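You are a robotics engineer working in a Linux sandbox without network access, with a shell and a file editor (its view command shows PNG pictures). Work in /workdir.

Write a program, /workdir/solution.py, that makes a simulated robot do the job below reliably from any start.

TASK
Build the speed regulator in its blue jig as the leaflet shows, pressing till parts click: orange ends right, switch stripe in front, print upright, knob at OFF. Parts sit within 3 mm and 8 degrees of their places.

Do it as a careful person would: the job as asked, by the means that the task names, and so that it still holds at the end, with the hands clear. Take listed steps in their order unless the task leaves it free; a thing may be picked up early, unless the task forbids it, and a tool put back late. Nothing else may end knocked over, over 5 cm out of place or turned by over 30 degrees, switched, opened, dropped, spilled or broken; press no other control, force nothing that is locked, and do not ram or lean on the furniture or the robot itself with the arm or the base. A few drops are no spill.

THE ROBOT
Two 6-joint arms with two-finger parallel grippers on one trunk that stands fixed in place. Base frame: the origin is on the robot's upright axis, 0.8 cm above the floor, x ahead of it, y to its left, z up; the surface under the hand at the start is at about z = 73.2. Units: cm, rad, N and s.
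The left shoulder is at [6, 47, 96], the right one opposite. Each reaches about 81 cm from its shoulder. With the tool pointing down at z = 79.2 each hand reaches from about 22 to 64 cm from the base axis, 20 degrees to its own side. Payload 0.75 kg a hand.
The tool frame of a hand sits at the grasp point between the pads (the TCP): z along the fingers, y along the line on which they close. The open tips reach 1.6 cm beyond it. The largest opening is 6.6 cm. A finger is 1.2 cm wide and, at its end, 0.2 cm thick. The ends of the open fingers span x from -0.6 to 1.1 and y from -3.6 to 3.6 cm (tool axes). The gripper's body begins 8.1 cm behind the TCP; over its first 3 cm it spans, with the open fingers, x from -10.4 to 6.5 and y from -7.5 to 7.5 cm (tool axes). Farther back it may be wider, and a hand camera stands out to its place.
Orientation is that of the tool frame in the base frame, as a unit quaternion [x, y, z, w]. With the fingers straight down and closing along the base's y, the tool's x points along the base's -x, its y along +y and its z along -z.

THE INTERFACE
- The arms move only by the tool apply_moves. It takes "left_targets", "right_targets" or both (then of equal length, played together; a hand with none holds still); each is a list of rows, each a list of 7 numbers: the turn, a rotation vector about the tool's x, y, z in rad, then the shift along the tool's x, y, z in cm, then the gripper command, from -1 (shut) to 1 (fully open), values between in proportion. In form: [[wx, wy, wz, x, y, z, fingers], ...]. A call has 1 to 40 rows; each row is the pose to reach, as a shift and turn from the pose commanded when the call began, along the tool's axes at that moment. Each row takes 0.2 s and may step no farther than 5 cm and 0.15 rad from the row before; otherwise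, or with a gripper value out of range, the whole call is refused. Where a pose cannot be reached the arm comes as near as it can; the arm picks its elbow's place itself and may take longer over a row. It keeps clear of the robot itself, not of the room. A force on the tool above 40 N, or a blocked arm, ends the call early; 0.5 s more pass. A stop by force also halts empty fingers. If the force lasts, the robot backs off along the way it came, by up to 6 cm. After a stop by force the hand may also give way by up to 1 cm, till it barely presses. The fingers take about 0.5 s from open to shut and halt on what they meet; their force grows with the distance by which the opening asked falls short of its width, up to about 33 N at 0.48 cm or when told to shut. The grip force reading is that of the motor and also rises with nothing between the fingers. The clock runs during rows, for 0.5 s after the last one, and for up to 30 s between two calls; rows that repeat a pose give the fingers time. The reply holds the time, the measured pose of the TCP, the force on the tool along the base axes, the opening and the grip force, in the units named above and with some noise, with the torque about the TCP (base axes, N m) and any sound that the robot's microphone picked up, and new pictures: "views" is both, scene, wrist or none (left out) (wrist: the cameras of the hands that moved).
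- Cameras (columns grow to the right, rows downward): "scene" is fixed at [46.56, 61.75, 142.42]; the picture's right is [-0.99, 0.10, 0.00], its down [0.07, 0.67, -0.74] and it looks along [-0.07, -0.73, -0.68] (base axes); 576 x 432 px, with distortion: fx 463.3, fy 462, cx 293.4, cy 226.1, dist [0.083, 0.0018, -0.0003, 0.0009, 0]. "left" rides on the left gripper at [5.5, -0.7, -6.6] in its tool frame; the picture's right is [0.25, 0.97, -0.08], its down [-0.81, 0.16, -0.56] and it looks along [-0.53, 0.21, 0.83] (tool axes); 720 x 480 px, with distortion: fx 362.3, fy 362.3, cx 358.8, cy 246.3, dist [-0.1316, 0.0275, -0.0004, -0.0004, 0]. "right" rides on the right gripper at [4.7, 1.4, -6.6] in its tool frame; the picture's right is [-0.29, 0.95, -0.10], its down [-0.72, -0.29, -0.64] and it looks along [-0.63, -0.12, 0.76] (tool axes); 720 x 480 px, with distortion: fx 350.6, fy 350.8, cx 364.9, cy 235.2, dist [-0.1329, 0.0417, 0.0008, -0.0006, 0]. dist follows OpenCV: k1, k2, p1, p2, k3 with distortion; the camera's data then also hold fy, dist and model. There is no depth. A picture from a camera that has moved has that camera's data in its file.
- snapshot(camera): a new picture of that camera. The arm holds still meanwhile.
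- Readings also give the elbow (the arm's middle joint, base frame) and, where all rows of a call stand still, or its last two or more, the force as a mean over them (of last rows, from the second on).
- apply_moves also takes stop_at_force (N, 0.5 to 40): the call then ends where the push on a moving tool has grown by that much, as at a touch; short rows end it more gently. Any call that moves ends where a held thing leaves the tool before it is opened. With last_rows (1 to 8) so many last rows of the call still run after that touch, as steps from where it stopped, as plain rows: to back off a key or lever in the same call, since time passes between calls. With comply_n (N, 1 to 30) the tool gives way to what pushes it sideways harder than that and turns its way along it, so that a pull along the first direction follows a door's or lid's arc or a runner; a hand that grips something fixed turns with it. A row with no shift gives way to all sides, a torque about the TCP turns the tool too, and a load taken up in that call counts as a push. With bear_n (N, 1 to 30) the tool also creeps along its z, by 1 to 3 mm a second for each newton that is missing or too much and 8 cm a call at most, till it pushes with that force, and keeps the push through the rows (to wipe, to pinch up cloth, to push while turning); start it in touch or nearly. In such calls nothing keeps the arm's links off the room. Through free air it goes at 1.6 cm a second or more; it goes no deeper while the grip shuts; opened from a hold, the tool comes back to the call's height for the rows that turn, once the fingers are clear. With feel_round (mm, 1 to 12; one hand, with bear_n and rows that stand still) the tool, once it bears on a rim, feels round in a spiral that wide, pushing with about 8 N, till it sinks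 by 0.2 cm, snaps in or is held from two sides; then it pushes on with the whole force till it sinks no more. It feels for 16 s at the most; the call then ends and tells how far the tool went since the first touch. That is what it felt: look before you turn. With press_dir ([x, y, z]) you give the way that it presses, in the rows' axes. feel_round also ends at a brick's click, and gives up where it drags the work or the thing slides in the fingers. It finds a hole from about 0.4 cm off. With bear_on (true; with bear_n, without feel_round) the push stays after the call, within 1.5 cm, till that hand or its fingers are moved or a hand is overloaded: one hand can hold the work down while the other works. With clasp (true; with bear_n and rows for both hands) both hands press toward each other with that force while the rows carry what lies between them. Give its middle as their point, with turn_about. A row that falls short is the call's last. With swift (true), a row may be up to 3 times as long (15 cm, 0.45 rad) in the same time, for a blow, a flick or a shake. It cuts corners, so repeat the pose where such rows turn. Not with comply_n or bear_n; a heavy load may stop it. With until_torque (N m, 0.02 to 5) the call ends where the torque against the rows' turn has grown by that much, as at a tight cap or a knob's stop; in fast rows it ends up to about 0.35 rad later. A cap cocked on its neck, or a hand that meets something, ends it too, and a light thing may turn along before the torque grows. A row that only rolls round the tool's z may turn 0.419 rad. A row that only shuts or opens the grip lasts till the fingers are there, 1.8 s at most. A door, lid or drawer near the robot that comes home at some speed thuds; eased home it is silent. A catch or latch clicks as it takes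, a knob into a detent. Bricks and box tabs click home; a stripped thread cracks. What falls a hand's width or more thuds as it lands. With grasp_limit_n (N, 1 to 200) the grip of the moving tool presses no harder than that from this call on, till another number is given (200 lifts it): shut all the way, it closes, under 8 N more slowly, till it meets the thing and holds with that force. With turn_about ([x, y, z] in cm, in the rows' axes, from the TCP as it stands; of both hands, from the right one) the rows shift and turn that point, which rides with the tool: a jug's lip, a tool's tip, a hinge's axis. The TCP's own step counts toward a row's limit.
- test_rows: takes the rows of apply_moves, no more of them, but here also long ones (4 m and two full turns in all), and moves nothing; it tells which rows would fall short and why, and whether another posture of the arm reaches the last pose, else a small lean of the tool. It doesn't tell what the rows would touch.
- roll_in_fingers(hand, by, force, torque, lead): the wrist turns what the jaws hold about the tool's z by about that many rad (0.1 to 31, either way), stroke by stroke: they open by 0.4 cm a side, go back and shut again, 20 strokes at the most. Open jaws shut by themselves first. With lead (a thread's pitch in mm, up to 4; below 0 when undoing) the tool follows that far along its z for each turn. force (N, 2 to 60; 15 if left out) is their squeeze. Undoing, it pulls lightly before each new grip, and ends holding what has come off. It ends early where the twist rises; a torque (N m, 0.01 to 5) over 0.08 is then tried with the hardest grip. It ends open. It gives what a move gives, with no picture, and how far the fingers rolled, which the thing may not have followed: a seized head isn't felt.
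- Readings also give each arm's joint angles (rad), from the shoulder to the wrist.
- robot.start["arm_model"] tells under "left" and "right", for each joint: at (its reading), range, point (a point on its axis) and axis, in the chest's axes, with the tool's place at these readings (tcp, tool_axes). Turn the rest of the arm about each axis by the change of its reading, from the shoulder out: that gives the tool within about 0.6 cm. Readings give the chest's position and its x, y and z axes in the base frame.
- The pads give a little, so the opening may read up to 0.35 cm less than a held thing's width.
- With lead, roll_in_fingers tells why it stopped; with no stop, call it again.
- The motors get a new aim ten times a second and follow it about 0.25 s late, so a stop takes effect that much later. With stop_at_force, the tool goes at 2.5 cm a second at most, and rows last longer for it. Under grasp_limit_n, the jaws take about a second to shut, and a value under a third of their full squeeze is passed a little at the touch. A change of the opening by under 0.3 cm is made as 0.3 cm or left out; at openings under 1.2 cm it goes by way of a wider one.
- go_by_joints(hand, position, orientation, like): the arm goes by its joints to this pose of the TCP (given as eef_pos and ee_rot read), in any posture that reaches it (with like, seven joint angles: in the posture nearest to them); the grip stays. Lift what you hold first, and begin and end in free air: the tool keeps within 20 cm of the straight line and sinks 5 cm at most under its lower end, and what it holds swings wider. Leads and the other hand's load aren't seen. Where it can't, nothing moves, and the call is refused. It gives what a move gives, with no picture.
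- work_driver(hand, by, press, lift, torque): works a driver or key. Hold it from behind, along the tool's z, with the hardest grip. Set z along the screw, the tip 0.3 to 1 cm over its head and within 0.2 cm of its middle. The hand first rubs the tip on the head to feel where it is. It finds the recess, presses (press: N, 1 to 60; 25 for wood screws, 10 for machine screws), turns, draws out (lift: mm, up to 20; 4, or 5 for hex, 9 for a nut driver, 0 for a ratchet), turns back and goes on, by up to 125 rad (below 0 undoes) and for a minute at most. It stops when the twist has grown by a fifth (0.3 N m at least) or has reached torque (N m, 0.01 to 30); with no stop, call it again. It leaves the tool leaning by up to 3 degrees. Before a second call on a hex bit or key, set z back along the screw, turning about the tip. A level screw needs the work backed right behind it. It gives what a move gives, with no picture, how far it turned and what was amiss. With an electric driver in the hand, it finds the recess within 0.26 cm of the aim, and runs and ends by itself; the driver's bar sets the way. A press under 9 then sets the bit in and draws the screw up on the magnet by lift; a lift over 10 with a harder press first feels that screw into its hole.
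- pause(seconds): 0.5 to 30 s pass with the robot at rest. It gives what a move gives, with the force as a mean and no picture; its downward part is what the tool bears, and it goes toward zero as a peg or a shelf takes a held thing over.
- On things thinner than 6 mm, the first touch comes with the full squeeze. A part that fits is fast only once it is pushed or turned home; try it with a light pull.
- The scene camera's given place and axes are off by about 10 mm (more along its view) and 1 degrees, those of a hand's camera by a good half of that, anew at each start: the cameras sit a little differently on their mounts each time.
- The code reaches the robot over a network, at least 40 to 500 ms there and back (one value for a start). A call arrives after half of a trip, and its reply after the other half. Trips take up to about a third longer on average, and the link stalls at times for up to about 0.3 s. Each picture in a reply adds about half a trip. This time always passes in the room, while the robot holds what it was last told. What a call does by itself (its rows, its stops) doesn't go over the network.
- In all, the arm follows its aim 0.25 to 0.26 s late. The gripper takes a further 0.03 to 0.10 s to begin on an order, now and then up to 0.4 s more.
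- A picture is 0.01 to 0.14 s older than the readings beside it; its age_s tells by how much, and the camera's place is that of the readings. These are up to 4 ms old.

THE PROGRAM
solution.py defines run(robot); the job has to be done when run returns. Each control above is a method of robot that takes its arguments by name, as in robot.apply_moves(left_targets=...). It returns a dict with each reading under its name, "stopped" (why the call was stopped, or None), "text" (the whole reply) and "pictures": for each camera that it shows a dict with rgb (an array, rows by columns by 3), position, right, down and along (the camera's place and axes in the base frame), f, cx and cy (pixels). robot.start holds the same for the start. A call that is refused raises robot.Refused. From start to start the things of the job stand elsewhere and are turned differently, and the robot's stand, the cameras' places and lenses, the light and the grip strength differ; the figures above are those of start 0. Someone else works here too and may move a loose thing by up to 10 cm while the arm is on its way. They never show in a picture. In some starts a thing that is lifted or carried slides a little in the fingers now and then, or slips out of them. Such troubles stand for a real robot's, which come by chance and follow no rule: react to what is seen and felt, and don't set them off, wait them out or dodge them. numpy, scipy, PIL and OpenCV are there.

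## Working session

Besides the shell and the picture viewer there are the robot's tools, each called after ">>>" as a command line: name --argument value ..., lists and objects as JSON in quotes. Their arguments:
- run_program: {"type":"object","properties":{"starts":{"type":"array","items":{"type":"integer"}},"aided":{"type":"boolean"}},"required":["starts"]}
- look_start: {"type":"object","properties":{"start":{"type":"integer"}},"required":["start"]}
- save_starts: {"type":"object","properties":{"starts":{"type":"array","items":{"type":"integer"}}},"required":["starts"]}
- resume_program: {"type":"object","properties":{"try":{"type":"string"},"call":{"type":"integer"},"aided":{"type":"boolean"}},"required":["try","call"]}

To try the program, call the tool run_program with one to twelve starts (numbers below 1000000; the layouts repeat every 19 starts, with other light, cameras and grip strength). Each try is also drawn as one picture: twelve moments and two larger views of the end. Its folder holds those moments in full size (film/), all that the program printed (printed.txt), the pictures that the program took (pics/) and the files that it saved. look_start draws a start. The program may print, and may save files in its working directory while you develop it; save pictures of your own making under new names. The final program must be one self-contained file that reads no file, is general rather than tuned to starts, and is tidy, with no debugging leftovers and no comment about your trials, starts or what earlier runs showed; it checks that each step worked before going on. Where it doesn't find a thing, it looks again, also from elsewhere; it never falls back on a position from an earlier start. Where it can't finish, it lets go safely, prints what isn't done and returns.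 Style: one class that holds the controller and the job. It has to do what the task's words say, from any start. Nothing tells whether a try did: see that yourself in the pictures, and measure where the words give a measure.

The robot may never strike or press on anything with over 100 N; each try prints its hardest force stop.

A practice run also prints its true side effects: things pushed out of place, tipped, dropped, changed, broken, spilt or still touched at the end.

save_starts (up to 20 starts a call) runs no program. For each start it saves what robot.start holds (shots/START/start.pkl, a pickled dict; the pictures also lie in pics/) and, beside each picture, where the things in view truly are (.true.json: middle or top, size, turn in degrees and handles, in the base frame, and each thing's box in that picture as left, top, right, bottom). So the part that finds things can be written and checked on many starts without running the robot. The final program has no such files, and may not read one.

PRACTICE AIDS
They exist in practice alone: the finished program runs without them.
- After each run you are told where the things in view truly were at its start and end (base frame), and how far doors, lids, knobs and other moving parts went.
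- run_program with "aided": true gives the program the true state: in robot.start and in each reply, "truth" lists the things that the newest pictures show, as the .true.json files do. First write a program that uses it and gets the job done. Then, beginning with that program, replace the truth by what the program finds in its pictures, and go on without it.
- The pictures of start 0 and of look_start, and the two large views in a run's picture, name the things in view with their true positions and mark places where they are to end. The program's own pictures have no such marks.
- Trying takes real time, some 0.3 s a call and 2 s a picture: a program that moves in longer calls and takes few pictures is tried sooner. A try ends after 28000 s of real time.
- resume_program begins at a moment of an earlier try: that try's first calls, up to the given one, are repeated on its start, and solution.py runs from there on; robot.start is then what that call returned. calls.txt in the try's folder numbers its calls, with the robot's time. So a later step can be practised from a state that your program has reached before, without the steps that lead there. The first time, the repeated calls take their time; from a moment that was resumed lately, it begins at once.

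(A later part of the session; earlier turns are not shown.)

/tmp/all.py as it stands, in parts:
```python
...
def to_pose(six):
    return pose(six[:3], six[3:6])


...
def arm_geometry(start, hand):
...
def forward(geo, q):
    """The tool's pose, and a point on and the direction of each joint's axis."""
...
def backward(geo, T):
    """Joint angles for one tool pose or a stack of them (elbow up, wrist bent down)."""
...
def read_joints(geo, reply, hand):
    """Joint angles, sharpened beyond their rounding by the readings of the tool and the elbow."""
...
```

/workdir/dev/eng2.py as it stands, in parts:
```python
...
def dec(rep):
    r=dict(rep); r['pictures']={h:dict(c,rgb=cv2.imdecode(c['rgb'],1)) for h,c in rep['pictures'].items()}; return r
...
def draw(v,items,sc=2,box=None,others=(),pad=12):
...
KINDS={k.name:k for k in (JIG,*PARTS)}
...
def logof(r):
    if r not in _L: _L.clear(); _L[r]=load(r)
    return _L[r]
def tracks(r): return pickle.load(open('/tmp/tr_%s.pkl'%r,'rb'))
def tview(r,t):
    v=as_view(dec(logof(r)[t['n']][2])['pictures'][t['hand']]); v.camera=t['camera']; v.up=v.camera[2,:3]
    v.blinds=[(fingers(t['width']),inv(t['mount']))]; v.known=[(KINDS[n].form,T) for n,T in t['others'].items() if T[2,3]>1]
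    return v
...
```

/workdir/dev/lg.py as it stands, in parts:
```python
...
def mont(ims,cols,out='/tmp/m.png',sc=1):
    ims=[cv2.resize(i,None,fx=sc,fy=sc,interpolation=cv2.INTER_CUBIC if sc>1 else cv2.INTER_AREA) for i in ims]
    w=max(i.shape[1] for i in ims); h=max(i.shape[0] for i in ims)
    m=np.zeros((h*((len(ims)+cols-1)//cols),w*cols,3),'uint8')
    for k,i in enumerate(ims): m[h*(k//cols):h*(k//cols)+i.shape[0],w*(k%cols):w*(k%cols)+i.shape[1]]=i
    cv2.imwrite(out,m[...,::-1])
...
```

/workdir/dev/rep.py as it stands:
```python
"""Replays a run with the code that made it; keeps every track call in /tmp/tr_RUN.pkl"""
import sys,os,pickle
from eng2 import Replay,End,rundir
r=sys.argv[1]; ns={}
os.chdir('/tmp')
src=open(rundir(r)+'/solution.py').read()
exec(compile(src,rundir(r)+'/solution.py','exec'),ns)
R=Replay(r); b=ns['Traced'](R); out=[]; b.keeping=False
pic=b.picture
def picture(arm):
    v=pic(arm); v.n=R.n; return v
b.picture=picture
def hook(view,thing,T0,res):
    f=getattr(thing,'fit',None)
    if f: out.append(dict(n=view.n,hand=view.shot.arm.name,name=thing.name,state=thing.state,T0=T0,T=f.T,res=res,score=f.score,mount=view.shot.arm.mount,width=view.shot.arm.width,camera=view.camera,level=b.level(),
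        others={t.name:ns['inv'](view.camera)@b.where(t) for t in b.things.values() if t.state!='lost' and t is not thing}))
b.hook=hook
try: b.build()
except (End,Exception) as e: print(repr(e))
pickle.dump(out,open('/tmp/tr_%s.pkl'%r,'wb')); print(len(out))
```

```bash
cd /workdir && grep -E "PLAN|PUSH|press|CHECK|!!|find [a-z ]*False|marks" runs/018_start24/trace.txt | cut -c1-250; echo; grep -E "PLAN|PUSH|press|CHECK|!!| find|marks" runs/018_start27/trace.txt | cut -c1-250
```

```text
22   marks knob 0.69 turned
22   marks switch 0.91 turned
22 PLAN backplate [.1 -.0 108.1][53.52 35.36 1.23] left cost 1.7 w 5.6 lean 4 seat
40   press False 17/-.01 16/-.03 23/-.05 30/-.06 [.1 -.1 .0][.01 .12 -.02] [1 -1 30]
45  CHECK backplate None False [.2 .1 -.0][.04 .05 .04]
45 PUSH backplate left lean -0
57    !! stopped in row 3 (left hand): the force on the tool passed its limit at 45 N (the readings are from after the stop); the commanded pose is now the measured one {} w 0.0
57   press False 19/-.01 24/-.02 31/-.02 32/-.02 4/.01 tip[-.03 .11 .69] [-0 -1 3]
61  CHECK backplate None False [.3 .2 .0][.03 .05 .05]
61 PLAN board [-.1 .0 101.9][44.87 37.89 .00] left cost 1.8 w 2.2 lean 4 seat
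89   press False 16/-.02 18/-.02 23/-.03 30/-.04 [.1 -.1 -.2][.05 .11 -.08] [3 -3 30]
94  CHECK board None False [-.3 .1 -.3][.01 .04 -.02]
94 PUSH board left lean -0
111    !! stopped in row 3 (left hand): the force on the tool passed its limit at 44 N (the readings are from after the stop); the commanded pose is now the measured one {} w 0.22
111   press False 16/-.02 22/-.02 29/-.02 29/-.02 32/-.02 34/-.03 37/-.03 39/-.03 17/-.04 tip[-.04 .10 .11] [-3 2 17]
115  CHECK board None False [-.2 -.0 -.3][.00 .05 -.02]
115 PLAN yellow capacitor [-.0 -.0 80.3][37.82 7.20 -.00] left cost 1.6 w 2.0 lean 4 seat
147   press False 13/-.13 20/-.13 22/-.13 26/-.14 32/-.21 [-.3 -.8 .5][-.03 -.08 .04] [-6 3 31]
152  CHECK yellow capacitor None False [-1.8 -1.1 .4][.05 .16 .09]
152 PUSH yellow capacitor left lean -0
160    !! None {'heard': 'snap'} w 0.0
160   press True 17/.03 tip[.02 -.04 1.47] [-3 2 17]
164  CHECK yellow capacitor None True [-3.5 -1.1 .4][.08 .10 .22]
164 PLAN red capacitor [-.0 -.0 101.9][57.52 -12.03 .00] right cost 4.3 w 0.9 lean 8 stop [.0 .0 -60.0][28.10 -2.50 73.54]
187 PLAN red capacitor [-.9 .4 -60.4][28.03 -2.61 -.01] left cost 1.6 w 2.0 lean -0 seat
207    !! None {'heard': 'snap'} w 1.87
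207   press True 19/-.03 19/-.03 21/-.12 [-.0 -.1 -.1][-.08 .10 -.03] [-2 1 21]
212  CHECK red capacitor None True [1.1 .2 .3][-.01 .06 -.01]
212 PLAN blue capacitor [-.0 .0 97.0][35.31 -4.24 .00] left cost 1.6 w 2.0 lean -4 seat
216 PLAN blue capacitor [-.0 .0 101.6][29.59 -7.47 -.00] left cost 1.6 w 2.0 lean -4 seat
240    !! None {'heard': 'snap'} w 1.87
240   press True 11/-.05 18/-.08 19/-.19 [-.0 .3 .5][-.02 -.09 -.25] [3 -2 19]
245  CHECK blue capacitor None True [-.4 -.2 .4][-.06 -.06 -.22]
245 PLAN switch [-.0 -.0 -69.9][48.06 -17.82 -.00] right cost 4.0 w 2.0 lean 4 stop [.0 .0 -60.0][28.41 .00 73.51]
263 PLAN switch [-.5 .4 -59.9][28.33 -.12 .03] left cost 1.6 w 2.0 lean 4 seat
283    !! None {'heard': 'snap'} w 1.87
283   press True 12/-.02 18/-.14 [.0 -.7 .1][.02 .03 -.04] [-5 4 18]
288  CHECK switch None True [-.0 1.2 .6][-.04 -.01 -.01]
288 PLAN cover [.0 -.0 -75.6][53.74 -2.20 .00] left cost 6.3 w 5.6 lean -28 seat
308    !! None {'heard': 'snap'} w 5.47
308   press True 14/-.03 26/-.15 [-.0 -.3 .2][.03 .05 .00] [-2 1 26]
313  CHECK cover None True [.1 .1 .2][.06 .03 .09]
313 PLAN knob [-.1 -.0 -84.9][43.95 6.41 .00] left cost 1.3 w 2.8 lean 0 seat
332    !! None {'heard': 'snap'} w 2.66
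332   press True 13/-.05 20/-.17 [.6 -.0 -.0][-.03 .11 -.14] [3 -3 19]
337  CHECK knob None True [.6 -.0 -.4][-.01 .10 -.16]

22   marks knob 0.65 turned
22   marks switch 0.77 turned
22 PLAN backplate [-.0 .0 -104.2][65.36 15.25 1.23] left cost 8.3 w 0.6 lean 20 stop [.0 .0 -60.0][32.91 7.50 74.61]
41 PLAN backplate [-.5 -.0 -59.9][32.96 7.54 1.17] right cost 3.2 w 5.6 lean 24 seat
44 PLAN backplate [.0 .0 -56.7][33.01 7.61 .00] right cost 3.4 w 5.6 lean 24 seat
71   press False 12/-.02 19/-.04 20/-.03 27/-.03 31/-.04 [.2 .1 -.1][-.00 .06 -.02] [0 1 31]
76  CHECK backplate None False [.5 .5 -.2][-.03 .04 -.00]
76 PUSH backplate right lean 20
88    !! stopped in row 3 (right hand): the force on the tool passed its limit at 46 N (the readings are from after the stop); the commanded pose is now the measured one {} w 0.0
88   press False 8/-.08 14/-.09 20/-.09 24/-.09 29/-.09 2/-.07 tip[-.32 .30 .87] [-1 -2 0]
92  CHECK backplate None False [.2 .1 -.1][-.01 .03 .01]
92 PLAN board [-.0 -.0 -120.4][47.63 19.86 .00] left cost 4.7 w 2.2 lean 4 stop [.0 .0 -60.0][31.94 5.00 74.54]
113 PLAN board [.6 .4 -59.8][31.81 5.24 .04] right cost 2.3 w 2.2 lean 13 seat
138    !! stopped in row 3 (right hand): the force on the tool passed its limit at 41 N (the readings are from after the stop); the commanded pose is now the measured one {} w 2.08
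138   press False 16/-.44 18/-.44 22/-.43 23/-.43 28/-.43 25/-.44 27/-.44 8/-.48 [-.5 .0 -.5][-.05 .05 -.02] [-4 -3 6]
143  CHECK board None False [-.2 -.1 -.2][-.06 .02 -.01]
143 PUSH board right lean 20
155    !! stopped in row 3 (right hand): the force on the tool passed its limit at 42 N (the readings are from after the stop); the commanded pose is now the measured one {} w 0.0
155   press False 9/-.02 18/-.04 22/-.04 34/-.04 37/-.03 2/.01 tip[-.38 .25 .38] [-2 -2 1]
159  CHECK board None False [-.4 .0 -.0][-.06 .01 .01]
159 PLAN yellow capacitor [-.0 -.0 39.2][37.55 -3.55 .00] right cost 5.5 w 2.0 lean 36 seat
191   press False 13/-.02 18/-.03 22/-.03 22/-.04 27/-.15 33/-.43 [-1.8 .4 .2][-.03 -.34 .10] [3 4 33]
196  CHECK yellow capacitor None False [-1.3 -.2 -.8][-.14 -.34 .04]
196 PUSH yellow capacitor right lean 30
209    !! stopped in row 2 (right hand): the force on the tool passed its limit at 40 N (the readings are from after the stop); the commanded pose is now the measured one {} w 0.0
209   press False 7/-.78 11/-.90 16/-.97 21/-1.06 29/-1.08 32/-1.08 37/-1.08 2/-.89 tip[-.74 -.86 .84] [-1 -2 0]
213  CHECK yellow capacitor None False [-1.8 1.6 -.6][.06 -.34 -.29]
213 PLAN red capacitor [.0 -.0 83.7][53.34 -30.63 -.00] right cost 4.0 w 2.0 lean 28 seat
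249    !! stopped in row 3 (right hand): the force on the tool passed its limit at 50 N (the readings are from after the stop); the commanded pose is now the measured one {} w 1.88
250    !! stopped in row 25 (right hand): the force on the tool passed its limit at 40 N (the readings are from after the stop); the commanded pose is now the measured one {} w 1.88
255   press False 11/-.09 17/-.40 23/-.61 27/-.66 34/-.84 [-5.1 -3.9 -.6][1.74 -2.33 5.78] [-2 4 33]
260  CHECK red capacitor None False [-5.1 -3.9 -.6][1.74 -2.33 5.78]
260 PLAN red capacitor [-1.3 -6.9 82.3][57.24 -.77 7.68] right cost 4.6 w 2.0 lean 36 seat
262  find red capacitor True ('[-5.0 .6 178.3][58.22 -5.37 .79]', 1)
262 PLAN red capacitor [-5.0 .6 178.3][58.22 -5.37 .79] right cost 5.5 w 2.0 lean 35 seat
301   press False 11/-.04 16/-.04 19/-.03 25/-.04 29/-.07 31/-.13 [.7 -.2 .3][-.04 .07 .02] [-1 0 31]
306  CHECK red capacitor None False [1.0 .4 .2][.02 .02 .01]
306 PUSH red capacitor right lean 25
320    !! stopped in row 3 (right hand): the force on the tool passed its limit at 47 N (the readings are from after the stop); the commanded pose is now the measured one {} w 0.0
320   press False 3/-.82 10/-1.03 17/-1.06 21/-1.08 24/-1.09 36/-1.83 9/-1.82 tip[-.41 -1.30 .14] [-4 -3 7]
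324  CHECK red capacitor None False [1.0 .4 .2][.03 .01 .02]
324 PLAN blue capacitor [-.0 .0 96.5][51.77 -37.63 -.00] right cost 3.1 w 2.0 lean -16 seat
343    !! None {'heard': 'snap'} w 1.88
343   press True 19/-.04 20/-.15 [.2 -.6 .2][.10 -.07 -.03] [-1 1 20]
348  CHECK blue capacitor None True [.1 -.3 -.1][.04 -.04 -.04]
348 PLAN switch [.0 -.0 -85.0][38.49 -21.36 -.00] right cost 3.1 w 2.0 lean 20 seat
370    !! None {'heard': 'pop'} w 1.89
390   press False 15/-.03 21/-.04 26/-.04 26/-.04 34/-.05 [.7 .4 .2][-.10 .23 .32] [5 3 33]
395  CHECK switch None False [7.4 .1 3.9][-.07 .21 .36]
395 PUSH switch right lean 20
404    !! None {'heard': 'snap'} w 1.32
404   press True 10/-.23 17/-.26 20/-.32 tip[-.31 .32 1.77] [-0 -0 20]
408  CHECK switch None True [8.2 .6 3.4][-.07 .25 .34]
408 PLAN cover [-.0 -.0 -104.0][55.04 -23.06 .00] right cost 2.7 w 5.6 lean 20 seat
410  find cover True ('[.0 -.0 -106.9][57.02 -21.23 .00]', 1)
410 PLAN cover [.0 -.0 -106.9][57.02 -21.23 .00] right cost 2.7 w 5.6 lean 20 seat
439    !! None {'heard': 'snap'} w 5.47
439   press True 15/-.05 22/-.15 [.3 .3 -.1][-.02 .09 .06] [4 2 22]
444  CHECK cover None True [-.1 -.0 -.2][-.04 .05 .08]
444 PLAN knob [-.1 .0 -89.3][42.17 -12.03 .00] right cost 2.2 w 2.8 lean 16 seat
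469    !! None {'heard': 'snap'} w 2.64
469   press True 17/-.02 19/-.03 21/-.11 [-.3 .0 .6][-.04 .09 -.09] [-6 -4 20]
474  CHECK knob None True [-.6 -.3 .6][-.05 .02 -.10]
```

```bash
cd /workdir && awk '($1>=24 && $1<=44)||($1>=159 && $1<=262)||($1>=348 && $1<=391)' runs/018_start27/trace.txt | grep -v "\.track" | cut -c1-150
```

```text
25   track backpl True 0.83 0.72 0.99 [.2 -.0 -.1][.02 -.01 .00]
27   track backpl True 0.81 0.79 0.75 [.2 .1 -.0][.03 .01 -.03]
30   descend x3 [-.06 .01 -.04]
31     nudge tipz 2.09 F [-2 1 1] w 1.99
32     grip tipz 2.09 F [-4 2 2] w 0.53
35   load True 0.77 [.0 -.4 .2][-.00 .02 .03] -> [.0 -.3 .2][.00 .02 .03]
36   descend x1 [.06 .04 .76]
37   load True 0.77 [.0 -.1 .0][-.00 .00 .01] -> [.0 -.1 .0][.00 .00 .01]
38     nudge z 1.17 F [0 -1 2] w 0.53
40     grip z 1.15 F [-1 1 1] w 2.02
41 PLAN backplate [-.5 -.0 -59.9][32.96 7.54 1.17] right cost 3.2 w 5.6 lean 24 seat
44   track jig None 0.55 0.82 0.03 [.1 -.0 .1][.01 -.11 -.07]
44   track backpl True 0.71 0.90 1.00 [.3 .4 3.3][-.05 .09 -1.14]
44 PLAN backplate [.0 .0 -56.7][33.01 7.61 .00] right cost 3.4 w 5.6 lean 24 seat
159   track board True 0.70 0.54 1.00 [-.4 -.0 .6][-.00 -.02 .01]
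159  CHECK board None False [-.4 .0 -.0][-.06 .01 .01]
159 PLAN yellow capacitor [-.0 -.0 39.2][37.55 -3.55 .00] right cost 5.5 w 2.0 lean 36 seat
162   track jig None 0.42 0.72 0.01 [.1 .1 -.2][-.03 -.02 -.02]
162   track yellow True 0.89 0.86 1.00 [-.0 -.2 .1][.06 .01 -.09]
164   track jig None 0.43 0.71 0.02 [.1 .1 -.0][-.01 -.06 -.08]
164   track yellow True 0.80 0.86 1.00 [-.1 -.5 .1][-.02 .02 -.05]
166   descend x2 [-.03 -.07 -.16]
167     nudge tipz 0.83 F [-2 -3 2] w 3.4
168     grip tipz 0.84 F [-2 -2 2] w 1.88
172   load True 0.78 [-.1 3.7 -.1][-.01 -.01 -.22] -> [.0 1.0 -.0][-.02 -.01 -.01]
175   descend x3 [.02 .06 -.07]
176   load True 0.81 [-.2 13.8 .1][-.30 -.05 .12] -> [-.2 13.6 .1][-.27 -.03 .01]
183   descend x7 [-.03 .05 -.10]
184   load True 0.67 [-.1 -5.1 -.2][.11 -.00 -.10] -> [-.0 -.3 -.0][-.01 -.01 -.01]
184   track board True 0.71 -0.25 0.37 [.0 .2 -.0][-.00 -.13 -.01]
185     nudge [-.1 -.7 -.4][.16 -.29 .52] F [-8 -7 7] w 1.88
191   press False 13/-.02 18/-.03 22/-.03 22/-.04 27/-.15 33/-.43 [-1.8 .4 .2][-.03 -.34 .10] [3 4 33]
193     grip [-2.0 .6 .3][-.07 -.36 .01] F [-1 -0 -0] w 2.88
196   track yellow True 0.51 0.64 0.94 [.4 -.4 -2.2][-.08 -.03 -.01]
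196  CHECK yellow capacitor None False [-1.3 -.2 -.8][-.14 -.34 .04]
196 PUSH yellow capacitor right lean 30
198   track yellow True 0.54 0.55 1.00 [-.4 1.8 -.5][.28 .01 -.33]
199     grip tip[-.25 -.03 3.42] F [-3 -3 1] w 0.0
200   descend x1 [.01 .05 .05]
201     nudge tip[-.37 .20 1.73] F [2 0 2] w 0.0
209    !! stopped in row 2 (right hand): the force on the tool passed its limit at 40 N (the readings are from after the stop); the commanded pose is 
209   press False 7/-.78 11/-.90 16/-.97 21/-1.06 29/-1.08 32/-1.08 37/-1.08 2/-.89 tip[-.74 -.86 .84] [-1 -2 0]
213   track board True 0.64 0.45 0.94 [-.1 .0 1.2][.20 -.02 .01]
213   track yellow None 0.08 0.50 0.95 [-.0 -.4 .8][-.13 .02 .04]
213  CHECK yellow capacitor None False [-1.8 1.6 -.6][.06 -.34 -.29]
213 PLAN red capacitor [.0 -.0 83.7][53.34 -30.63 -.00] right cost 4.0 w 2.0 lean 28 seat
215   track red ca True 0.69 0.85 1.00 [.0 -.2 -.1][.01 -.02 -.06]
217   track red ca True 0.81 0.84 1.00 [.0 .8 -.1][-.09 -.03 -.10]
219   descend x2 [-.01 -.02 -.07]
220     nudge tipz 0.87 F [-5 0 2] w 3.4
221     grip tipz 0.88 F [-3 0 2] w 1.88
224   load True 0.57 [.2 -.7 .5][-.02 -.00 -.06] -> [.0 -.1 .1][-.02 -.00 -.00]
232   descend x8 [.14 .08 .40]
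233   load True 0.66 [.3 11.2 .4][-.30 -.00 -.17] -> [.2 11.1 .3][-.31 -.00 -.10]
236   descend x3 [-.04 .05 -.04]
237   load True 0.52 [-.4 5.7 -.2][-.15 -.02 -.03] -> [-.0 2.1 -.1][-.12 -.01 -.03]
241   descend x4 [-.03 -.05 -.10]
242   load True 0.72 [.4 9.3 -.3][-.22 -.01 .14] -> [.2 9.1 -.2][-.20 -.00 .08]
242   track backpl None 0.49 0.35 0.10 [-.0 .0 -.1][-.01 -.04 .02]
246   descend x4 [.02 -.02 -.06]
247   load True 0.48 [.0 16.9 .3][-.36 -.01 .06] -> [-.0 16.4 .2][-.35 -.01 .05]
249    !! stopped in row 3 (right hand): the force on the tool passed its limit at 50 N (the readings are from after the stop); the commanded pose is 
249   descend x2 [1.49 .50 4.89]
250    !! stopped in row 25 (right hand): the force on the tool passed its limit at 40 N (the readings are from after the stop); the commanded pose is
250     nudge z 8.50 F [-1 1 6] w 1.88
255   press False 11/-.09 17/-.40 23/-.61 27/-.66 34/-.84 [-5.1 -3.9 -.6][1.74 -2.33 5.78] [-2 4 33]
257     grip [-5.6 -3.9 -.4][1.70 -2.18 5.84] F [3 2 -2] w 2.88
260   track red ca False 0.02 -122.94 1.00 [.5 .1 -.9][.04 .00 .02]
260  CHECK red capacitor None False [-5.1 -3.9 -.6][1.74 -2.33 5.78]
260 PLAN red capacitor [-1.3 -6.9 82.3][57.24 -.77 7.68] right cost 4.6 w 2.0 lean 36 seat
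262   track red ca False 0.04 -4.36 1.00 [.1 -2.3 -.2][-.14 .03 -.03]
262  find red capacitor True ('[-5.0 .6 178.3][58.22 -5.37 .79]', 1)
262 PLAN red capacitor [-5.0 .6 178.3][58.22 -5.37 .79] right cost 5.5 w 2.0 lean 35 seat
348   track blue c True 0.80 0.51 0.84 [.3 .8 .3][-.08 .06 .07]
348  CHECK blue capacitor None True [.1 -.3 -.1][.04 -.04 -.04]
348 PLAN switch [.0 -.0 -85.0][38.49 -21.36 -.00] right cost 3.1 w 2.0 lean 20 seat
350   track switch True 0.65 0.65 1.00 [.1 .1 -.6][-.01 .00 .07]
352   track switch True 0.62 0.52 1.00 [.2 .0 -.1][-.00 .02 .05]
354   descend x2 [.09 -.02 -.06]
355     nudge tipz 0.84 F [1 1 1] w 3.38
356     grip tipz 0.83 F [2 1 4] w 1.88
359   load True 0.50 [-.3 .0 -.1][.03 -.00 .11] -> [-.1 -.1 -.0][.04 -.00 .01]
359   track board None 0.47 0.08 0.44 [-.3 -.1 .8][-.02 .03 -.00]
367   descend x8 [.03 .51 .51]
368   load True 0.52 [.8 1.9 .2][-.04 .03 .13] -> [.3 .9 .0][-.00 .01 .00]
370    !! None {'heard': 'pop'} w 1.89
376   descend x8 [-.18 -.17 -.65]
377   load True 0.50 [-1.3 .2 .3][.19 -.02 .43] -> [-1.0 .2 .2][.22 -.03 .32]
383   descend x6 [.05 -.02 .10]
384   load True 0.48 [-.0 -.0 .1][-.03 .01 .13] -> [.0 -.0 .0][.00 .00 .00]
384   track backpl True 0.70 0.41 0.21 [-.2 .2 .0][.10 -.08 .03]
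384   track board None 0.47 -0.04 0.39 [-.2 -.0 .6][.18 -.14 .00]
385     nudge [.4 .4 .1][-.09 .17 .37] F [-5 -3 8] w 1.88
390   press False 15/-.03 21/-.04 26/-.04 26/-.04 34/-.05 [.7 .4 .2][-.10 .23 .32] [5 3 33]
```

```bash
cd /workdir/dev && export OMP_NUM_THREADS=1 && cat > cmd.py <<'E'
"""true commanded pose (by integrating rows) vs joints"""
from eng2 import *
def series(r,hand):
    L=logof(r); st=L[0][2]; geo=arm_geometry(st,hand)
    C=forward(geo,read_joints(geo,st,hand))[0]
    for n,(name,kw,rep) in enumerate(L):
        if name=='apply_moves' and hand+'_targets' in kw:
            rows=kw[hand+'_targets']; path=[C@to_pose(np.array(x)) for x in rows]; C=path[-1]; q=read_joints(geo,rep,hand)
            if rep['stopped']: C=forward(geo,q)[0]
            yield n,geo,path,C,q,rep
if __name__=='__main__':
    r,hand=sys.argv[1:3]; R=list(map(int,sys.argv[3:]))
    for n,geo,path,C,q,rep in series(r,hand):
        if any(a<=n<=b for a,b in zip(R[::2],R[1::2])):
            print(n,len(path),'t%.1f'%rep['time_s'],'q',q.round(2),'aim-q',((backward(geo,C)-q)*1e3).round().astype(int),'d',(C[:3,3]-forward(geo,q)[0][:3,3]).round(2),'F',np.round(rep[hand+'_force']).astype(int),[l for l in rep['text'].split('\n') if not l.startswith(('left','right','chest','time','stops so'))])
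E
mv cmd.py cmdd.py; python3 cmdd.py 018_start27 left 33 40; python3 cmdd.py 018_start27 right 221 250 357 383 | cut -c1-200
```

```text
33 4 t81.4 q [ 0.45  1.09  0.69 -0.07  0.99 -2.83] aim-q [  3 -39 -12 -19   4   6] d [ 0.78 -0.22  3.07] F [ 2  0 -4] []
34 23 t86.7 q [ 1.15  0.57  1.76 -0.46  0.88 -1.06] aim-q [ 1 15  9 -1 -6 -2] d [-0.27  0.4  -0.83] F [0 0 2] []
36 8 t89.0 q [ 1.15  0.58  1.77 -0.44  0.85 -1.08] aim-q [  6  35   6 -13 -16  15] d [-0.36  0.39 -1.59] F [ 0 -1  1] []
38 7 t90.8 q [ 1.15  0.58  1.77 -0.44  0.85 -1.08] aim-q [  6  66   6 -25 -44  33] d [-0.38  0.41 -2.9 ] F [ 0 -1  2] []
39 4 t92.2 q [ 1.15  0.58  1.77 -0.45  0.85 -1.08] aim-q [  4  49   5 -16 -45  28] d [-0.27  0.08 -2.21] F [0 0 0] []
40 4 t94.1 q [ 1.15  0.58  1.77 -0.45  0.85 -1.07] aim-q [  4  49   5 -16 -45  26] d [-0.27  0.08 -2.21] F [-1  1  1] []
221 4 t431.0 q [0.13 0.73 1.58 0.65 0.86 1.34] aim-q [ -1  13 -16 -25  -4  15] d [ 0.32 -0.32 -0.43] F [-3  0  2] []
222 4 t432.4 q [0.12 0.69 1.59 0.63 0.88 1.37] aim-q [  2 -21 -13 -24  10  16] d [ 0.52 -0.08  1.18] F [ 4  1 -2] []
223 18 t436.7 q [0.63 1.11 0.67 0.38 1.1  2.18] aim-q [ 3 14 -8 -1 -7 -2] d [-0.04  0.18 -0.58] F [-6 -4  1] []
225 8 t439.7 q [0.62 1.12 0.67 0.39 1.07 2.15] aim-q [ 3 12  3  2 -6 -5] d [-0.28  0.07 -0.86] F [1 0 1] []
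226 8 t441.9 q [0.62 1.11 0.69 0.4  1.06 2.14] aim-q [ 3 18 -3 -2 -1 -1] d [-0.31  0.01 -1.07] F [1 0 1] []
227 9 t444.4 q [0.62 1.12 0.69 0.4  1.06 2.15] aim-q [ 3 14 -8 -3  0 -5] d [-0.14  0.09 -0.64] F [-4 -4  1] []
228 9 t446.8 q [0.62 1.11 0.69 0.4  1.06 2.15] aim-q [  2  19 -11  -4   7  -1] d [-0.24 -0.04 -0.93] F [ 0 -1  2] []
229 9 t449.3 q [0.62 1.13 0.66 0.4  1.08 2.15] aim-q [ 4  9 13 -1 -8 -4] d [-0.45 -0.02 -1.03] F [2 2 2] []
230 8 t451.6 q [0.63 1.12 0.68 0.39 1.07 2.16] aim-q [  1   7   7   2  -2 -11] d [-0.3  -0.08 -0.71] F [-3 -2  2] []
231 9 t454.0 q [0.62 1.11 0.7  0.4  1.07 2.14] aim-q [  5  17 -12  -2  -4  -2] d [-0.11  0.25 -0.68] F [-7 -4  1] []
232 9 t456.5 q [0.62 1.11 0.68 0.4  1.07 2.15] aim-q [ 4 19 -4 -3 -2 -1] d [-0.32  0.05 -1.12] F [2 1 1] []
234 9 t459.5 q [0.58 1.03 0.93 0.69 0.86 1.87] aim-q [ -3  16 -14   2  -5  -4] d [ 0.31 -0.05 -0.51] F [-5 -3  1] []
235 8 t461.8 q [0.58 1.03 0.93 0.7  0.85 1.86] aim-q [ -2  13 -11  -5  -1   0] d [ 0.21 -0.12 -0.49] F [-3 -3  2] []
236 8 t464.1 q [0.58 1.03 0.93 0.7  0.86 1.87] aim-q [-3 12 -9 -2 -6 -6] d [ 0.28 -0.14 -0.46] F [-6 -3  1] []
238 8 t466.9 q [0.58 1.03 0.96 0.76 0.83 1.8 ] aim-q [ 2 12 -6 -2 -4 -4] d [-0.06  0.06 -0.6 ] F [-6 -3  2] []
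239 8 t469.2 q [0.58 1.02 0.98 0.76 0.83 1.81] aim-q [  2  17 -18  -1   4  -6] d [ 0.02  0.2  -0.45] F [-5 -4  2] []
240 8 t471.4 q [0.58 1.03 0.95 0.76 0.84 1.81] aim-q [ 2  9  1  1 -5 -8] d [-0.14  0.01 -0.61] F [-3 -1  2] []
241 8 t473.7 q [0.57 1.02 0.97 0.76 0.83 1.8 ] aim-q [  2  12 -10  -2   0  -1] d [-0.05  0.11 -0.47] F [-3 -3  1] []
243 9 t476.7 q [0.55 1.01 1.08 1.08 0.78 1.49] aim-q [  0  17 -13  -6   5  -3] d [-0.02 -0.02 -0.68] F [-3 -2  1] []
244 8 t479.0 q [0.54 1.02 1.08 1.08 0.79 1.48] aim-q [  2  15 -15  -9   0   5] d [ 0.01  0.1  -0.56] F [-5 -4  2] []
245 8 t481.2 q [0.54 1.01 1.08 1.07 0.78 1.49] aim-q [  1  20 -19  -1   2   1] d [ 0.07  0.12 -0.62] F [-4 -3  1] []
246 8 t483.5 q [0.54 1.02 1.07 1.08 0.78 1.5 ] aim-q [  2  15 -13  -1  -1  -5] d [ 0.02  0.12 -0.55] F [-6 -3  2] []
248 10 t486.7 q [0.49 1.01 1.15 1.6  0.88 1.05] aim-q [  3  79   7  -5   1 -50] d [-1.37 -0.49 -5.3 ] F [-15 -10  32] []
249 9 t487.8 q [0.49 1.   1.15 1.6  0.87 1.04] aim-q [0 0 0 0 0 0] d [0. 0. 0.] F [-3 -1  5] ['stopped in row 3 (right hand): the force on the tool passed its limit at 50 N (the readings are from afte
250 25 t493.5 q [0.49 1.05 1.08 1.66 0.88 1.02] aim-q [0 0 0 0 0 0] d [0. 0. 0.] F [-1  1  6] ['stopped in row 25 (right hand): the force on the tool passed its limit at 40 N (the readings are from af
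357 4 t691.5 q [0.49 0.46 1.99 0.56 0.65 1.51] aim-q [  1 -14  -1 -25  12  23] d [ 0.01 -0.15  0.48] F [ 2  1 -3] []
358 21 t696.4 q [0.64 1.11 0.62 0.25 1.22 2.26] aim-q [ 2 18 -3  1  0 -5] d [-0.26 -0.04 -1.04] F [-2 -2  2] []
360 8 t699.8 q [0.63 1.12 0.61 0.26 1.19 2.24] aim-q [-2 15 20 -4 -9  2] d [-0.32 -0.52 -1.59] F [1 1 5] []
361 8 t702.0 q [0.63 1.1  0.66 0.26 1.17 2.25] aim-q [ -3  36  -5 -10   4   6] d [-0.25 -0.62 -2.15] F [0 1 9] []
362 8 t704.3 q [0.63 1.11 0.65 0.25 1.2  2.25] aim-q [  3  34  -3  -2 -15   1] d [-0.27 -0.08 -2.03] F [-17 -14  13] []
363 9 t706.7 q [0.64 1.12 0.62 0.26 1.18 2.25] aim-q [-3 32 15 -9 -8  0] d [-0.41 -0.72 -2.51] F [ 1  0 13] []
364 8 t709.0 q [0.62 1.12 0.64 0.25 1.19 2.25] aim-q [  7  33   9  -1 -15   0] d [-0.69  0.01 -2.32] F [-6 -9 13] []
365 9 t711.5 q [0.64 1.12 0.62 0.26 1.18 2.25] aim-q [-4 32 24 -9 -9 -2] d [-0.54 -0.9  -2.81] F [-1  1 12] []
366 8 t713.7 q [0.63 1.1  0.66 0.25 1.18 2.26] aim-q [  2  47  -8   1 -11  -8] d [-0.45 -0.15 -2.67] F [-8 -9 13] []
367 9 t716.2 q [0.64 1.11 0.64 0.26 1.17 2.24] aim-q [-4 49  1 -7  1 -1] d [-0.51 -0.84 -3.13] F [-6 -3 14] []
369 8 t719.4 q [0.64 1.14 0.57 0.25 1.22 2.27] aim-q [ -3  47  14 -16  -6   3] d [-0.55 -1.05 -3.46] F [-3 -3 16] []
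370 8 t721.6 q [0.63 1.15 0.59 0.23 1.23 2.28] aim-q [  3  44  13  -6 -18   0] d [-0.69 -0.44 -3.17] F [-10  -9  18] ['heard: pop']
371 9 t724.1 q [0.63 1.15 0.58 0.24 1.22 2.27] aim-q [ 10  36  21  -5 -16   3] d [-1.04 -0.12 -2.89] F [-12 -14  17] []
372 9 t726.6 q [0.63 1.15 0.58 0.23 1.23 2.28] aim-q [ 12  31  23   1 -22   0] d [-1.06  0.15 -2.62] F [-13 -15  16] []
373 9 t729.0 q [0.65 1.13 0.6  0.25 1.2  2.27] aim-q [-1 45  3 -8  6  3] d [-0.66 -0.78 -2.97] F [-1 -1 17] []
374 9 t731.5 q [0.64 1.16 0.57 0.24 1.23 2.28] aim-q [ -2  24  21  -4 -10  -6] d [-0.48 -0.66 -2.2 ] F [ 1  0 11] []
375 9 t733.9 q [0.64 1.14 0.61 0.24 1.21 2.27] aim-q [-4 34 -9 -5  0  1] d [-0.11 -0.5  -1.84] F [-6 -4  9] []
376 9 t736.4 q [0.64 1.15 0.6  0.24 1.21 2.28] aim-q [ -3  31 -15  -3   7  -2] d [-0.12 -0.37 -1.47] F [-2  0  3] []
378 9 t739.8 q [0.64 1.16 0.58 0.22 1.21 2.28] aim-q [ -1  13  11  -4 -12   2] d [-0.13 -0.28 -1.13] F [-6 -4  3] []
379 9 t742.2 q [0.65 1.14 0.6  0.22 1.18 2.29] aim-q [-1 14  8  2 -1  1] d [-0.29 -0.3  -1.13] F [2 2 1] []
380 9 t744.7 q [0.64 1.15 0.59 0.22 1.2  2.29] aim-q [ -2   4  21   0 -15   0] d [-0.16 -0.27 -0.91] F [1 0 1] []
381 8 t747.0 q [0.64 1.14 0.61 0.23 1.2  2.29] aim-q [  1   9  10  -4 -16   1] d [-0.05 -0.09 -0.86] F [-6 -3  1] []
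382 9 t749.4 q [0.65 1.13 0.62 0.22 1.18 2.29] aim-q [-2 19 -3  0  3  1] d [-0.19 -0.28 -1.11] F [2 0 1] []
383 9 t751.9 q [0.64 1.14 0.6  0.22 1.2  2.29] aim-q [-1 15  5  1 -5  1] d [-0.2  -0.21 -1.14] F [1 2 2] []
```

```bash
cd /workdir/dev && export OMP_NUM_THREADS=1 && awk '($1>=293 && $1<=324)' ../runs/018_start27/trace.txt | grep -v "\.track" | cut -c1-150; python3 cmdd.py 018_start27 right 294 302 307 320 | cut -c1-150; python3 - <<'E'
from eng2 import *
L=logof('018_start27')
print([(n,l[0],l[2].get('heard')) for n,l in enumerate(L) if 'heard' in l[2].get('text','') or l[2].get('heard')])
ims=[]
for n in (176,196,213,306,308,324):
    p=dec(L[n][2])['pictures']; ims.append(list(p.values())[0]['rgb'][60:400,140:580])
mont(ims,3)
E
```

```text
293   descend x4 [.02 .01 -.08]
294   load True 0.72 [.2 2.8 -.1][-.03 -.02 .19] -> [.0 .1 -.1][.03 -.01 .00]
295     nudge [.3 .1 -.1][-.11 .05 .14] F [-3 -2 2] w 1.88
301   press False 11/-.04 16/-.04 19/-.03 25/-.04 29/-.07 31/-.13 [.7 -.2 .3][-.04 .07 .02] [-1 0 31]
303     grip [.6 -.0 .6][.04 -.01 -.16] F [5 3 -0] w 2.88
306   track red ca True 0.41 0.60 0.99 [-.6 1.1 -.0][.06 -.08 .03]
306  CHECK red capacitor None False [1.0 .4 .2][.02 .02 .01]
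306 PUSH red capacitor right lean 25
308   track red ca None 0.44 0.34 1.00 [-.1 .3 .8][-.04 .04 -.08]
309     grip tip[-.57 .36 3.94] F [-2 -2 2] w 0.0
312   descend x3 [.05 .02 .00]
313     nudge tip[-.45 .22 1.96] F [0 1 1] w 0.0
320    !! stopped in row 3 (right hand): the force on the tool passed its limit at 47 N (the readings are from after the stop); the commanded pose is 
320   press False 3/-.82 10/-1.03 17/-1.06 21/-1.08 24/-1.09 36/-1.83 9/-1.82 tip[-.41 -1.30 .14] [-4 -3 7]
324   track board True 0.64 0.24 0.89 [.1 -.1 -1.5][-.09 .09 -.01]
324   track red ca None 0.03 0.35 1.00 [-.9 .1 .7][.02 .12 .07]
324  CHECK red capacitor None False [1.0 .4 .2][.03 .01 .02]
324 PLAN blue capacitor [-.0 .0 96.5][51.77 -37.63 -.00] right cost 3.1 w 2.0 lean -16 seat
295 5 t584.0 q [0.59 1.06 0.88 0.65 0.89 1.91] aim-q [ 0 19 -7 13  1 -8] d [-0.2   0.06 -0.89] F [-3 -2  2] []
296 3 t585.3 q [0.59 1.07 0.88 0.66 0.89 1.9 ] aim-q [ 1 34  3 -5  4  3] d [-0.71 -0.41 -2.31] F [-4 -4 10] []
297 3 t586.5 q [0.59 1.07 0.88 0.66 0.89 1.89] aim-q [  1  51  10 -17   7   4] d [-1.19 -0.87 -3.76] F [-2 -1 16] []
298 3 t587.8 q [0.59 1.07 0.87 0.65 0.89 1.89] aim-q [  1  68  18 -27   8   4] d [-1.68 -1.35 -5.16] F [-3 -1 19] []
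299 3 t589.0 q [0.59 1.06 0.88 0.65 0.89 1.89] aim-q [  2  81  22 -38  12   4] d [-2.08 -1.72 -6.21] F [ 5  3 25] []
300 3 t590.3 q [0.59 1.06 0.88 0.65 0.89 1.9 ] aim-q [  1  88  25 -40  12   3] d [-2.29 -1.95 -6.78] F [ 0  1 29] []
301 3 t591.6 q [0.59 1.06 0.88 0.64 0.89 1.9 ] aim-q [  0  97  27 -38  15  -5] d [-2.51 -2.14 -7.32] F [-1  0 31] []
302 4 t593.0 q [0.59 1.06 0.88 0.65 0.89 1.89] aim-q [  1 -10   0  -1   2   7] d [0.07 0.12 0.63] F [1 2 0] []
307 13 t601.2 q [0.71 0.99 0.84 0.1  0.91 2.86] aim-q [  1  22 -22   4  10   3] d [-0.05  0.16 -0.68] F [-3 -2  1] []
309 4 t603.6 q [0.71 0.99 0.84 0.1  0.91 2.86] aim-q [  1  22 -22   8  16   2] d [-0.17  0.11 -0.74] F [-2 -2  2] []
310 8 t605.9 q [0.71 1.02 0.84 0.11 0.91 2.85] aim-q [ 2 16 -5  7 -6 -2] d [-0.18  0.17 -0.79] F [-4 -3  1] []
311 9 t608.4 q [0.71 1.01 0.84 0.1  0.89 2.86] aim-q [  1  18  -3  15   1 -10] d [-0.35  0.07 -1.03] F [2 1 1] []
312 9 t610.8 q [0.71 1.02 0.84 0.11 0.9  2.85] aim-q [ 2 14  2 11 -5 -3] d [-0.33  0.09 -0.93] F [-1 -1  2] []
313 4 t612.3 q [0.71 1.02 0.84 0.11 0.89 2.85] aim-q [ 1 16  3 12 -6 -5] d [-0.32  0.01 -1.1 ] F [0 1 1] []
314 3 t613.5 q [0.72 1.03 0.85 0.11 0.87 2.85] aim-q [-6 27 -4 10 16 -6] d [-0.35 -0.6  -1.71] F [1 2 3] []
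315 3 t614.8 q [0.72 1.03 0.85 0.11 0.87 2.85] aim-q [-11  42   3   2  22  -4] d [-0.53 -1.29 -2.9 ] F [0 4 9] []
316 3 t616.1 q [0.72 1.03 0.85 0.12 0.87 2.84] aim-q [-10  59   9  -3  26   2] d [-1.   -1.76 -4.25] F [ 5  8 14] []
317 3 t617.3 q [0.72 1.03 0.85 0.11 0.87 2.85] aim-q [-11  76  17   0  31   0] d [-1.53 -2.25 -5.6 ] F [ 6  9 18] []
318 3 t618.5 q [0.72 1.03 0.85 0.11 0.87 2.85] aim-q [-12  93  24   1  37  -3] d [-2.08 -2.75 -6.92] F [ 5  9 22] []
319 3 t619.8 q [0.72 1.04 0.86 0.11 0.9  2.85] aim-q [-14 104  28  -5  21  -4] d [-2.07 -3.02 -7.55] F [-6 -1 36] []
320 3 t621.1 q [0.73 1.04 0.85 0.11 0.9  2.85] aim-q [0 0 0 0 0 0] d [0. 0. 0.] F [-4 -3  7] ['stopped in row 3 (right hand): the force on the tool pa
[(343, 'apply_moves', 'snap'), (370, 'apply_moves', 'pop'), (404, 'apply_moves', 'snap'), (439, 'apply_moves', 'snap'), (469, 'apply_moves', 'snap')]
```

View /tmp/m.png

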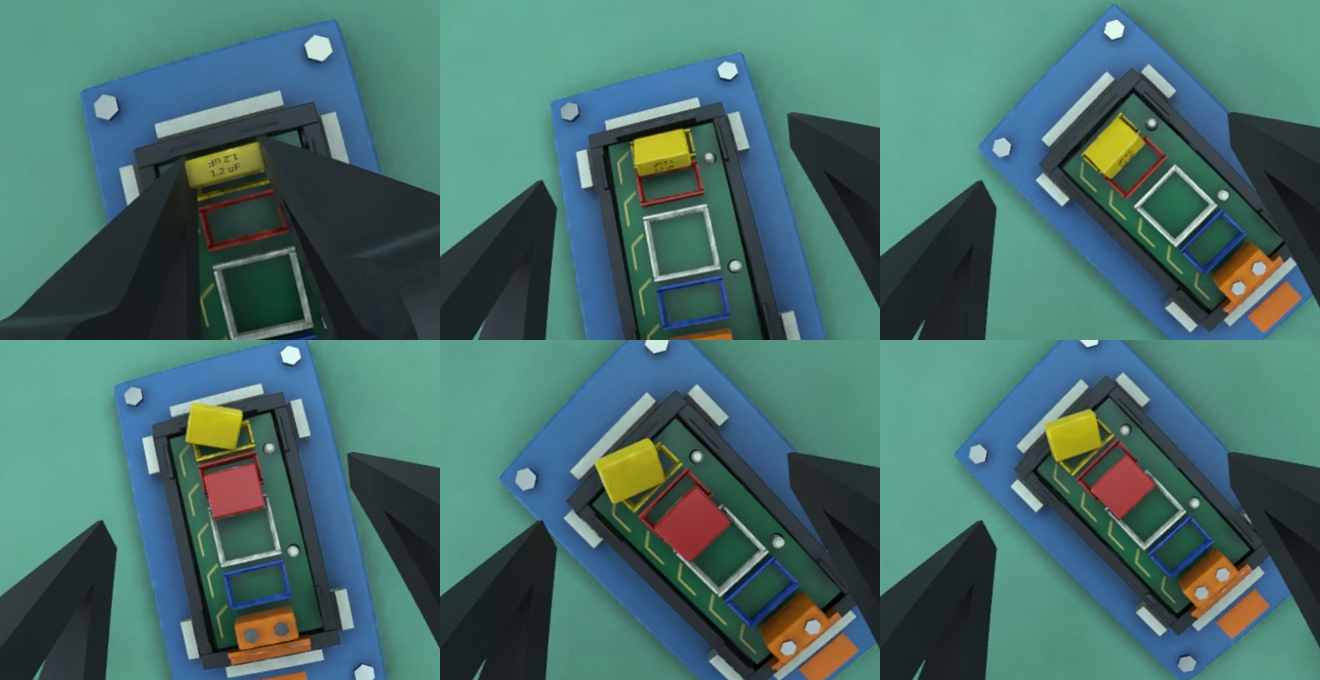

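```bash
cd /workdir/dev && export OMP_NUM_THREADS=1 OPENBLAS_NUM_THREADS=1 && (python3 rep.py 018_start24 & python3 rep.py 018_start27; wait); python3 - <<'E'
from eng2 import *
r='018_start27'; ims=[]
for t in tracks(r):
    if t['state']=='held' and t['n'] in (172,176,184,224,233,237):
        v=tview(r,t); ims.append(draw(v,[(KINDS[t['name']].form,t['T'])],3.5,box=(305,175,430,275),others=v.blinds+v.known))
mont(ims,3)
E
```

```text
265
209
```

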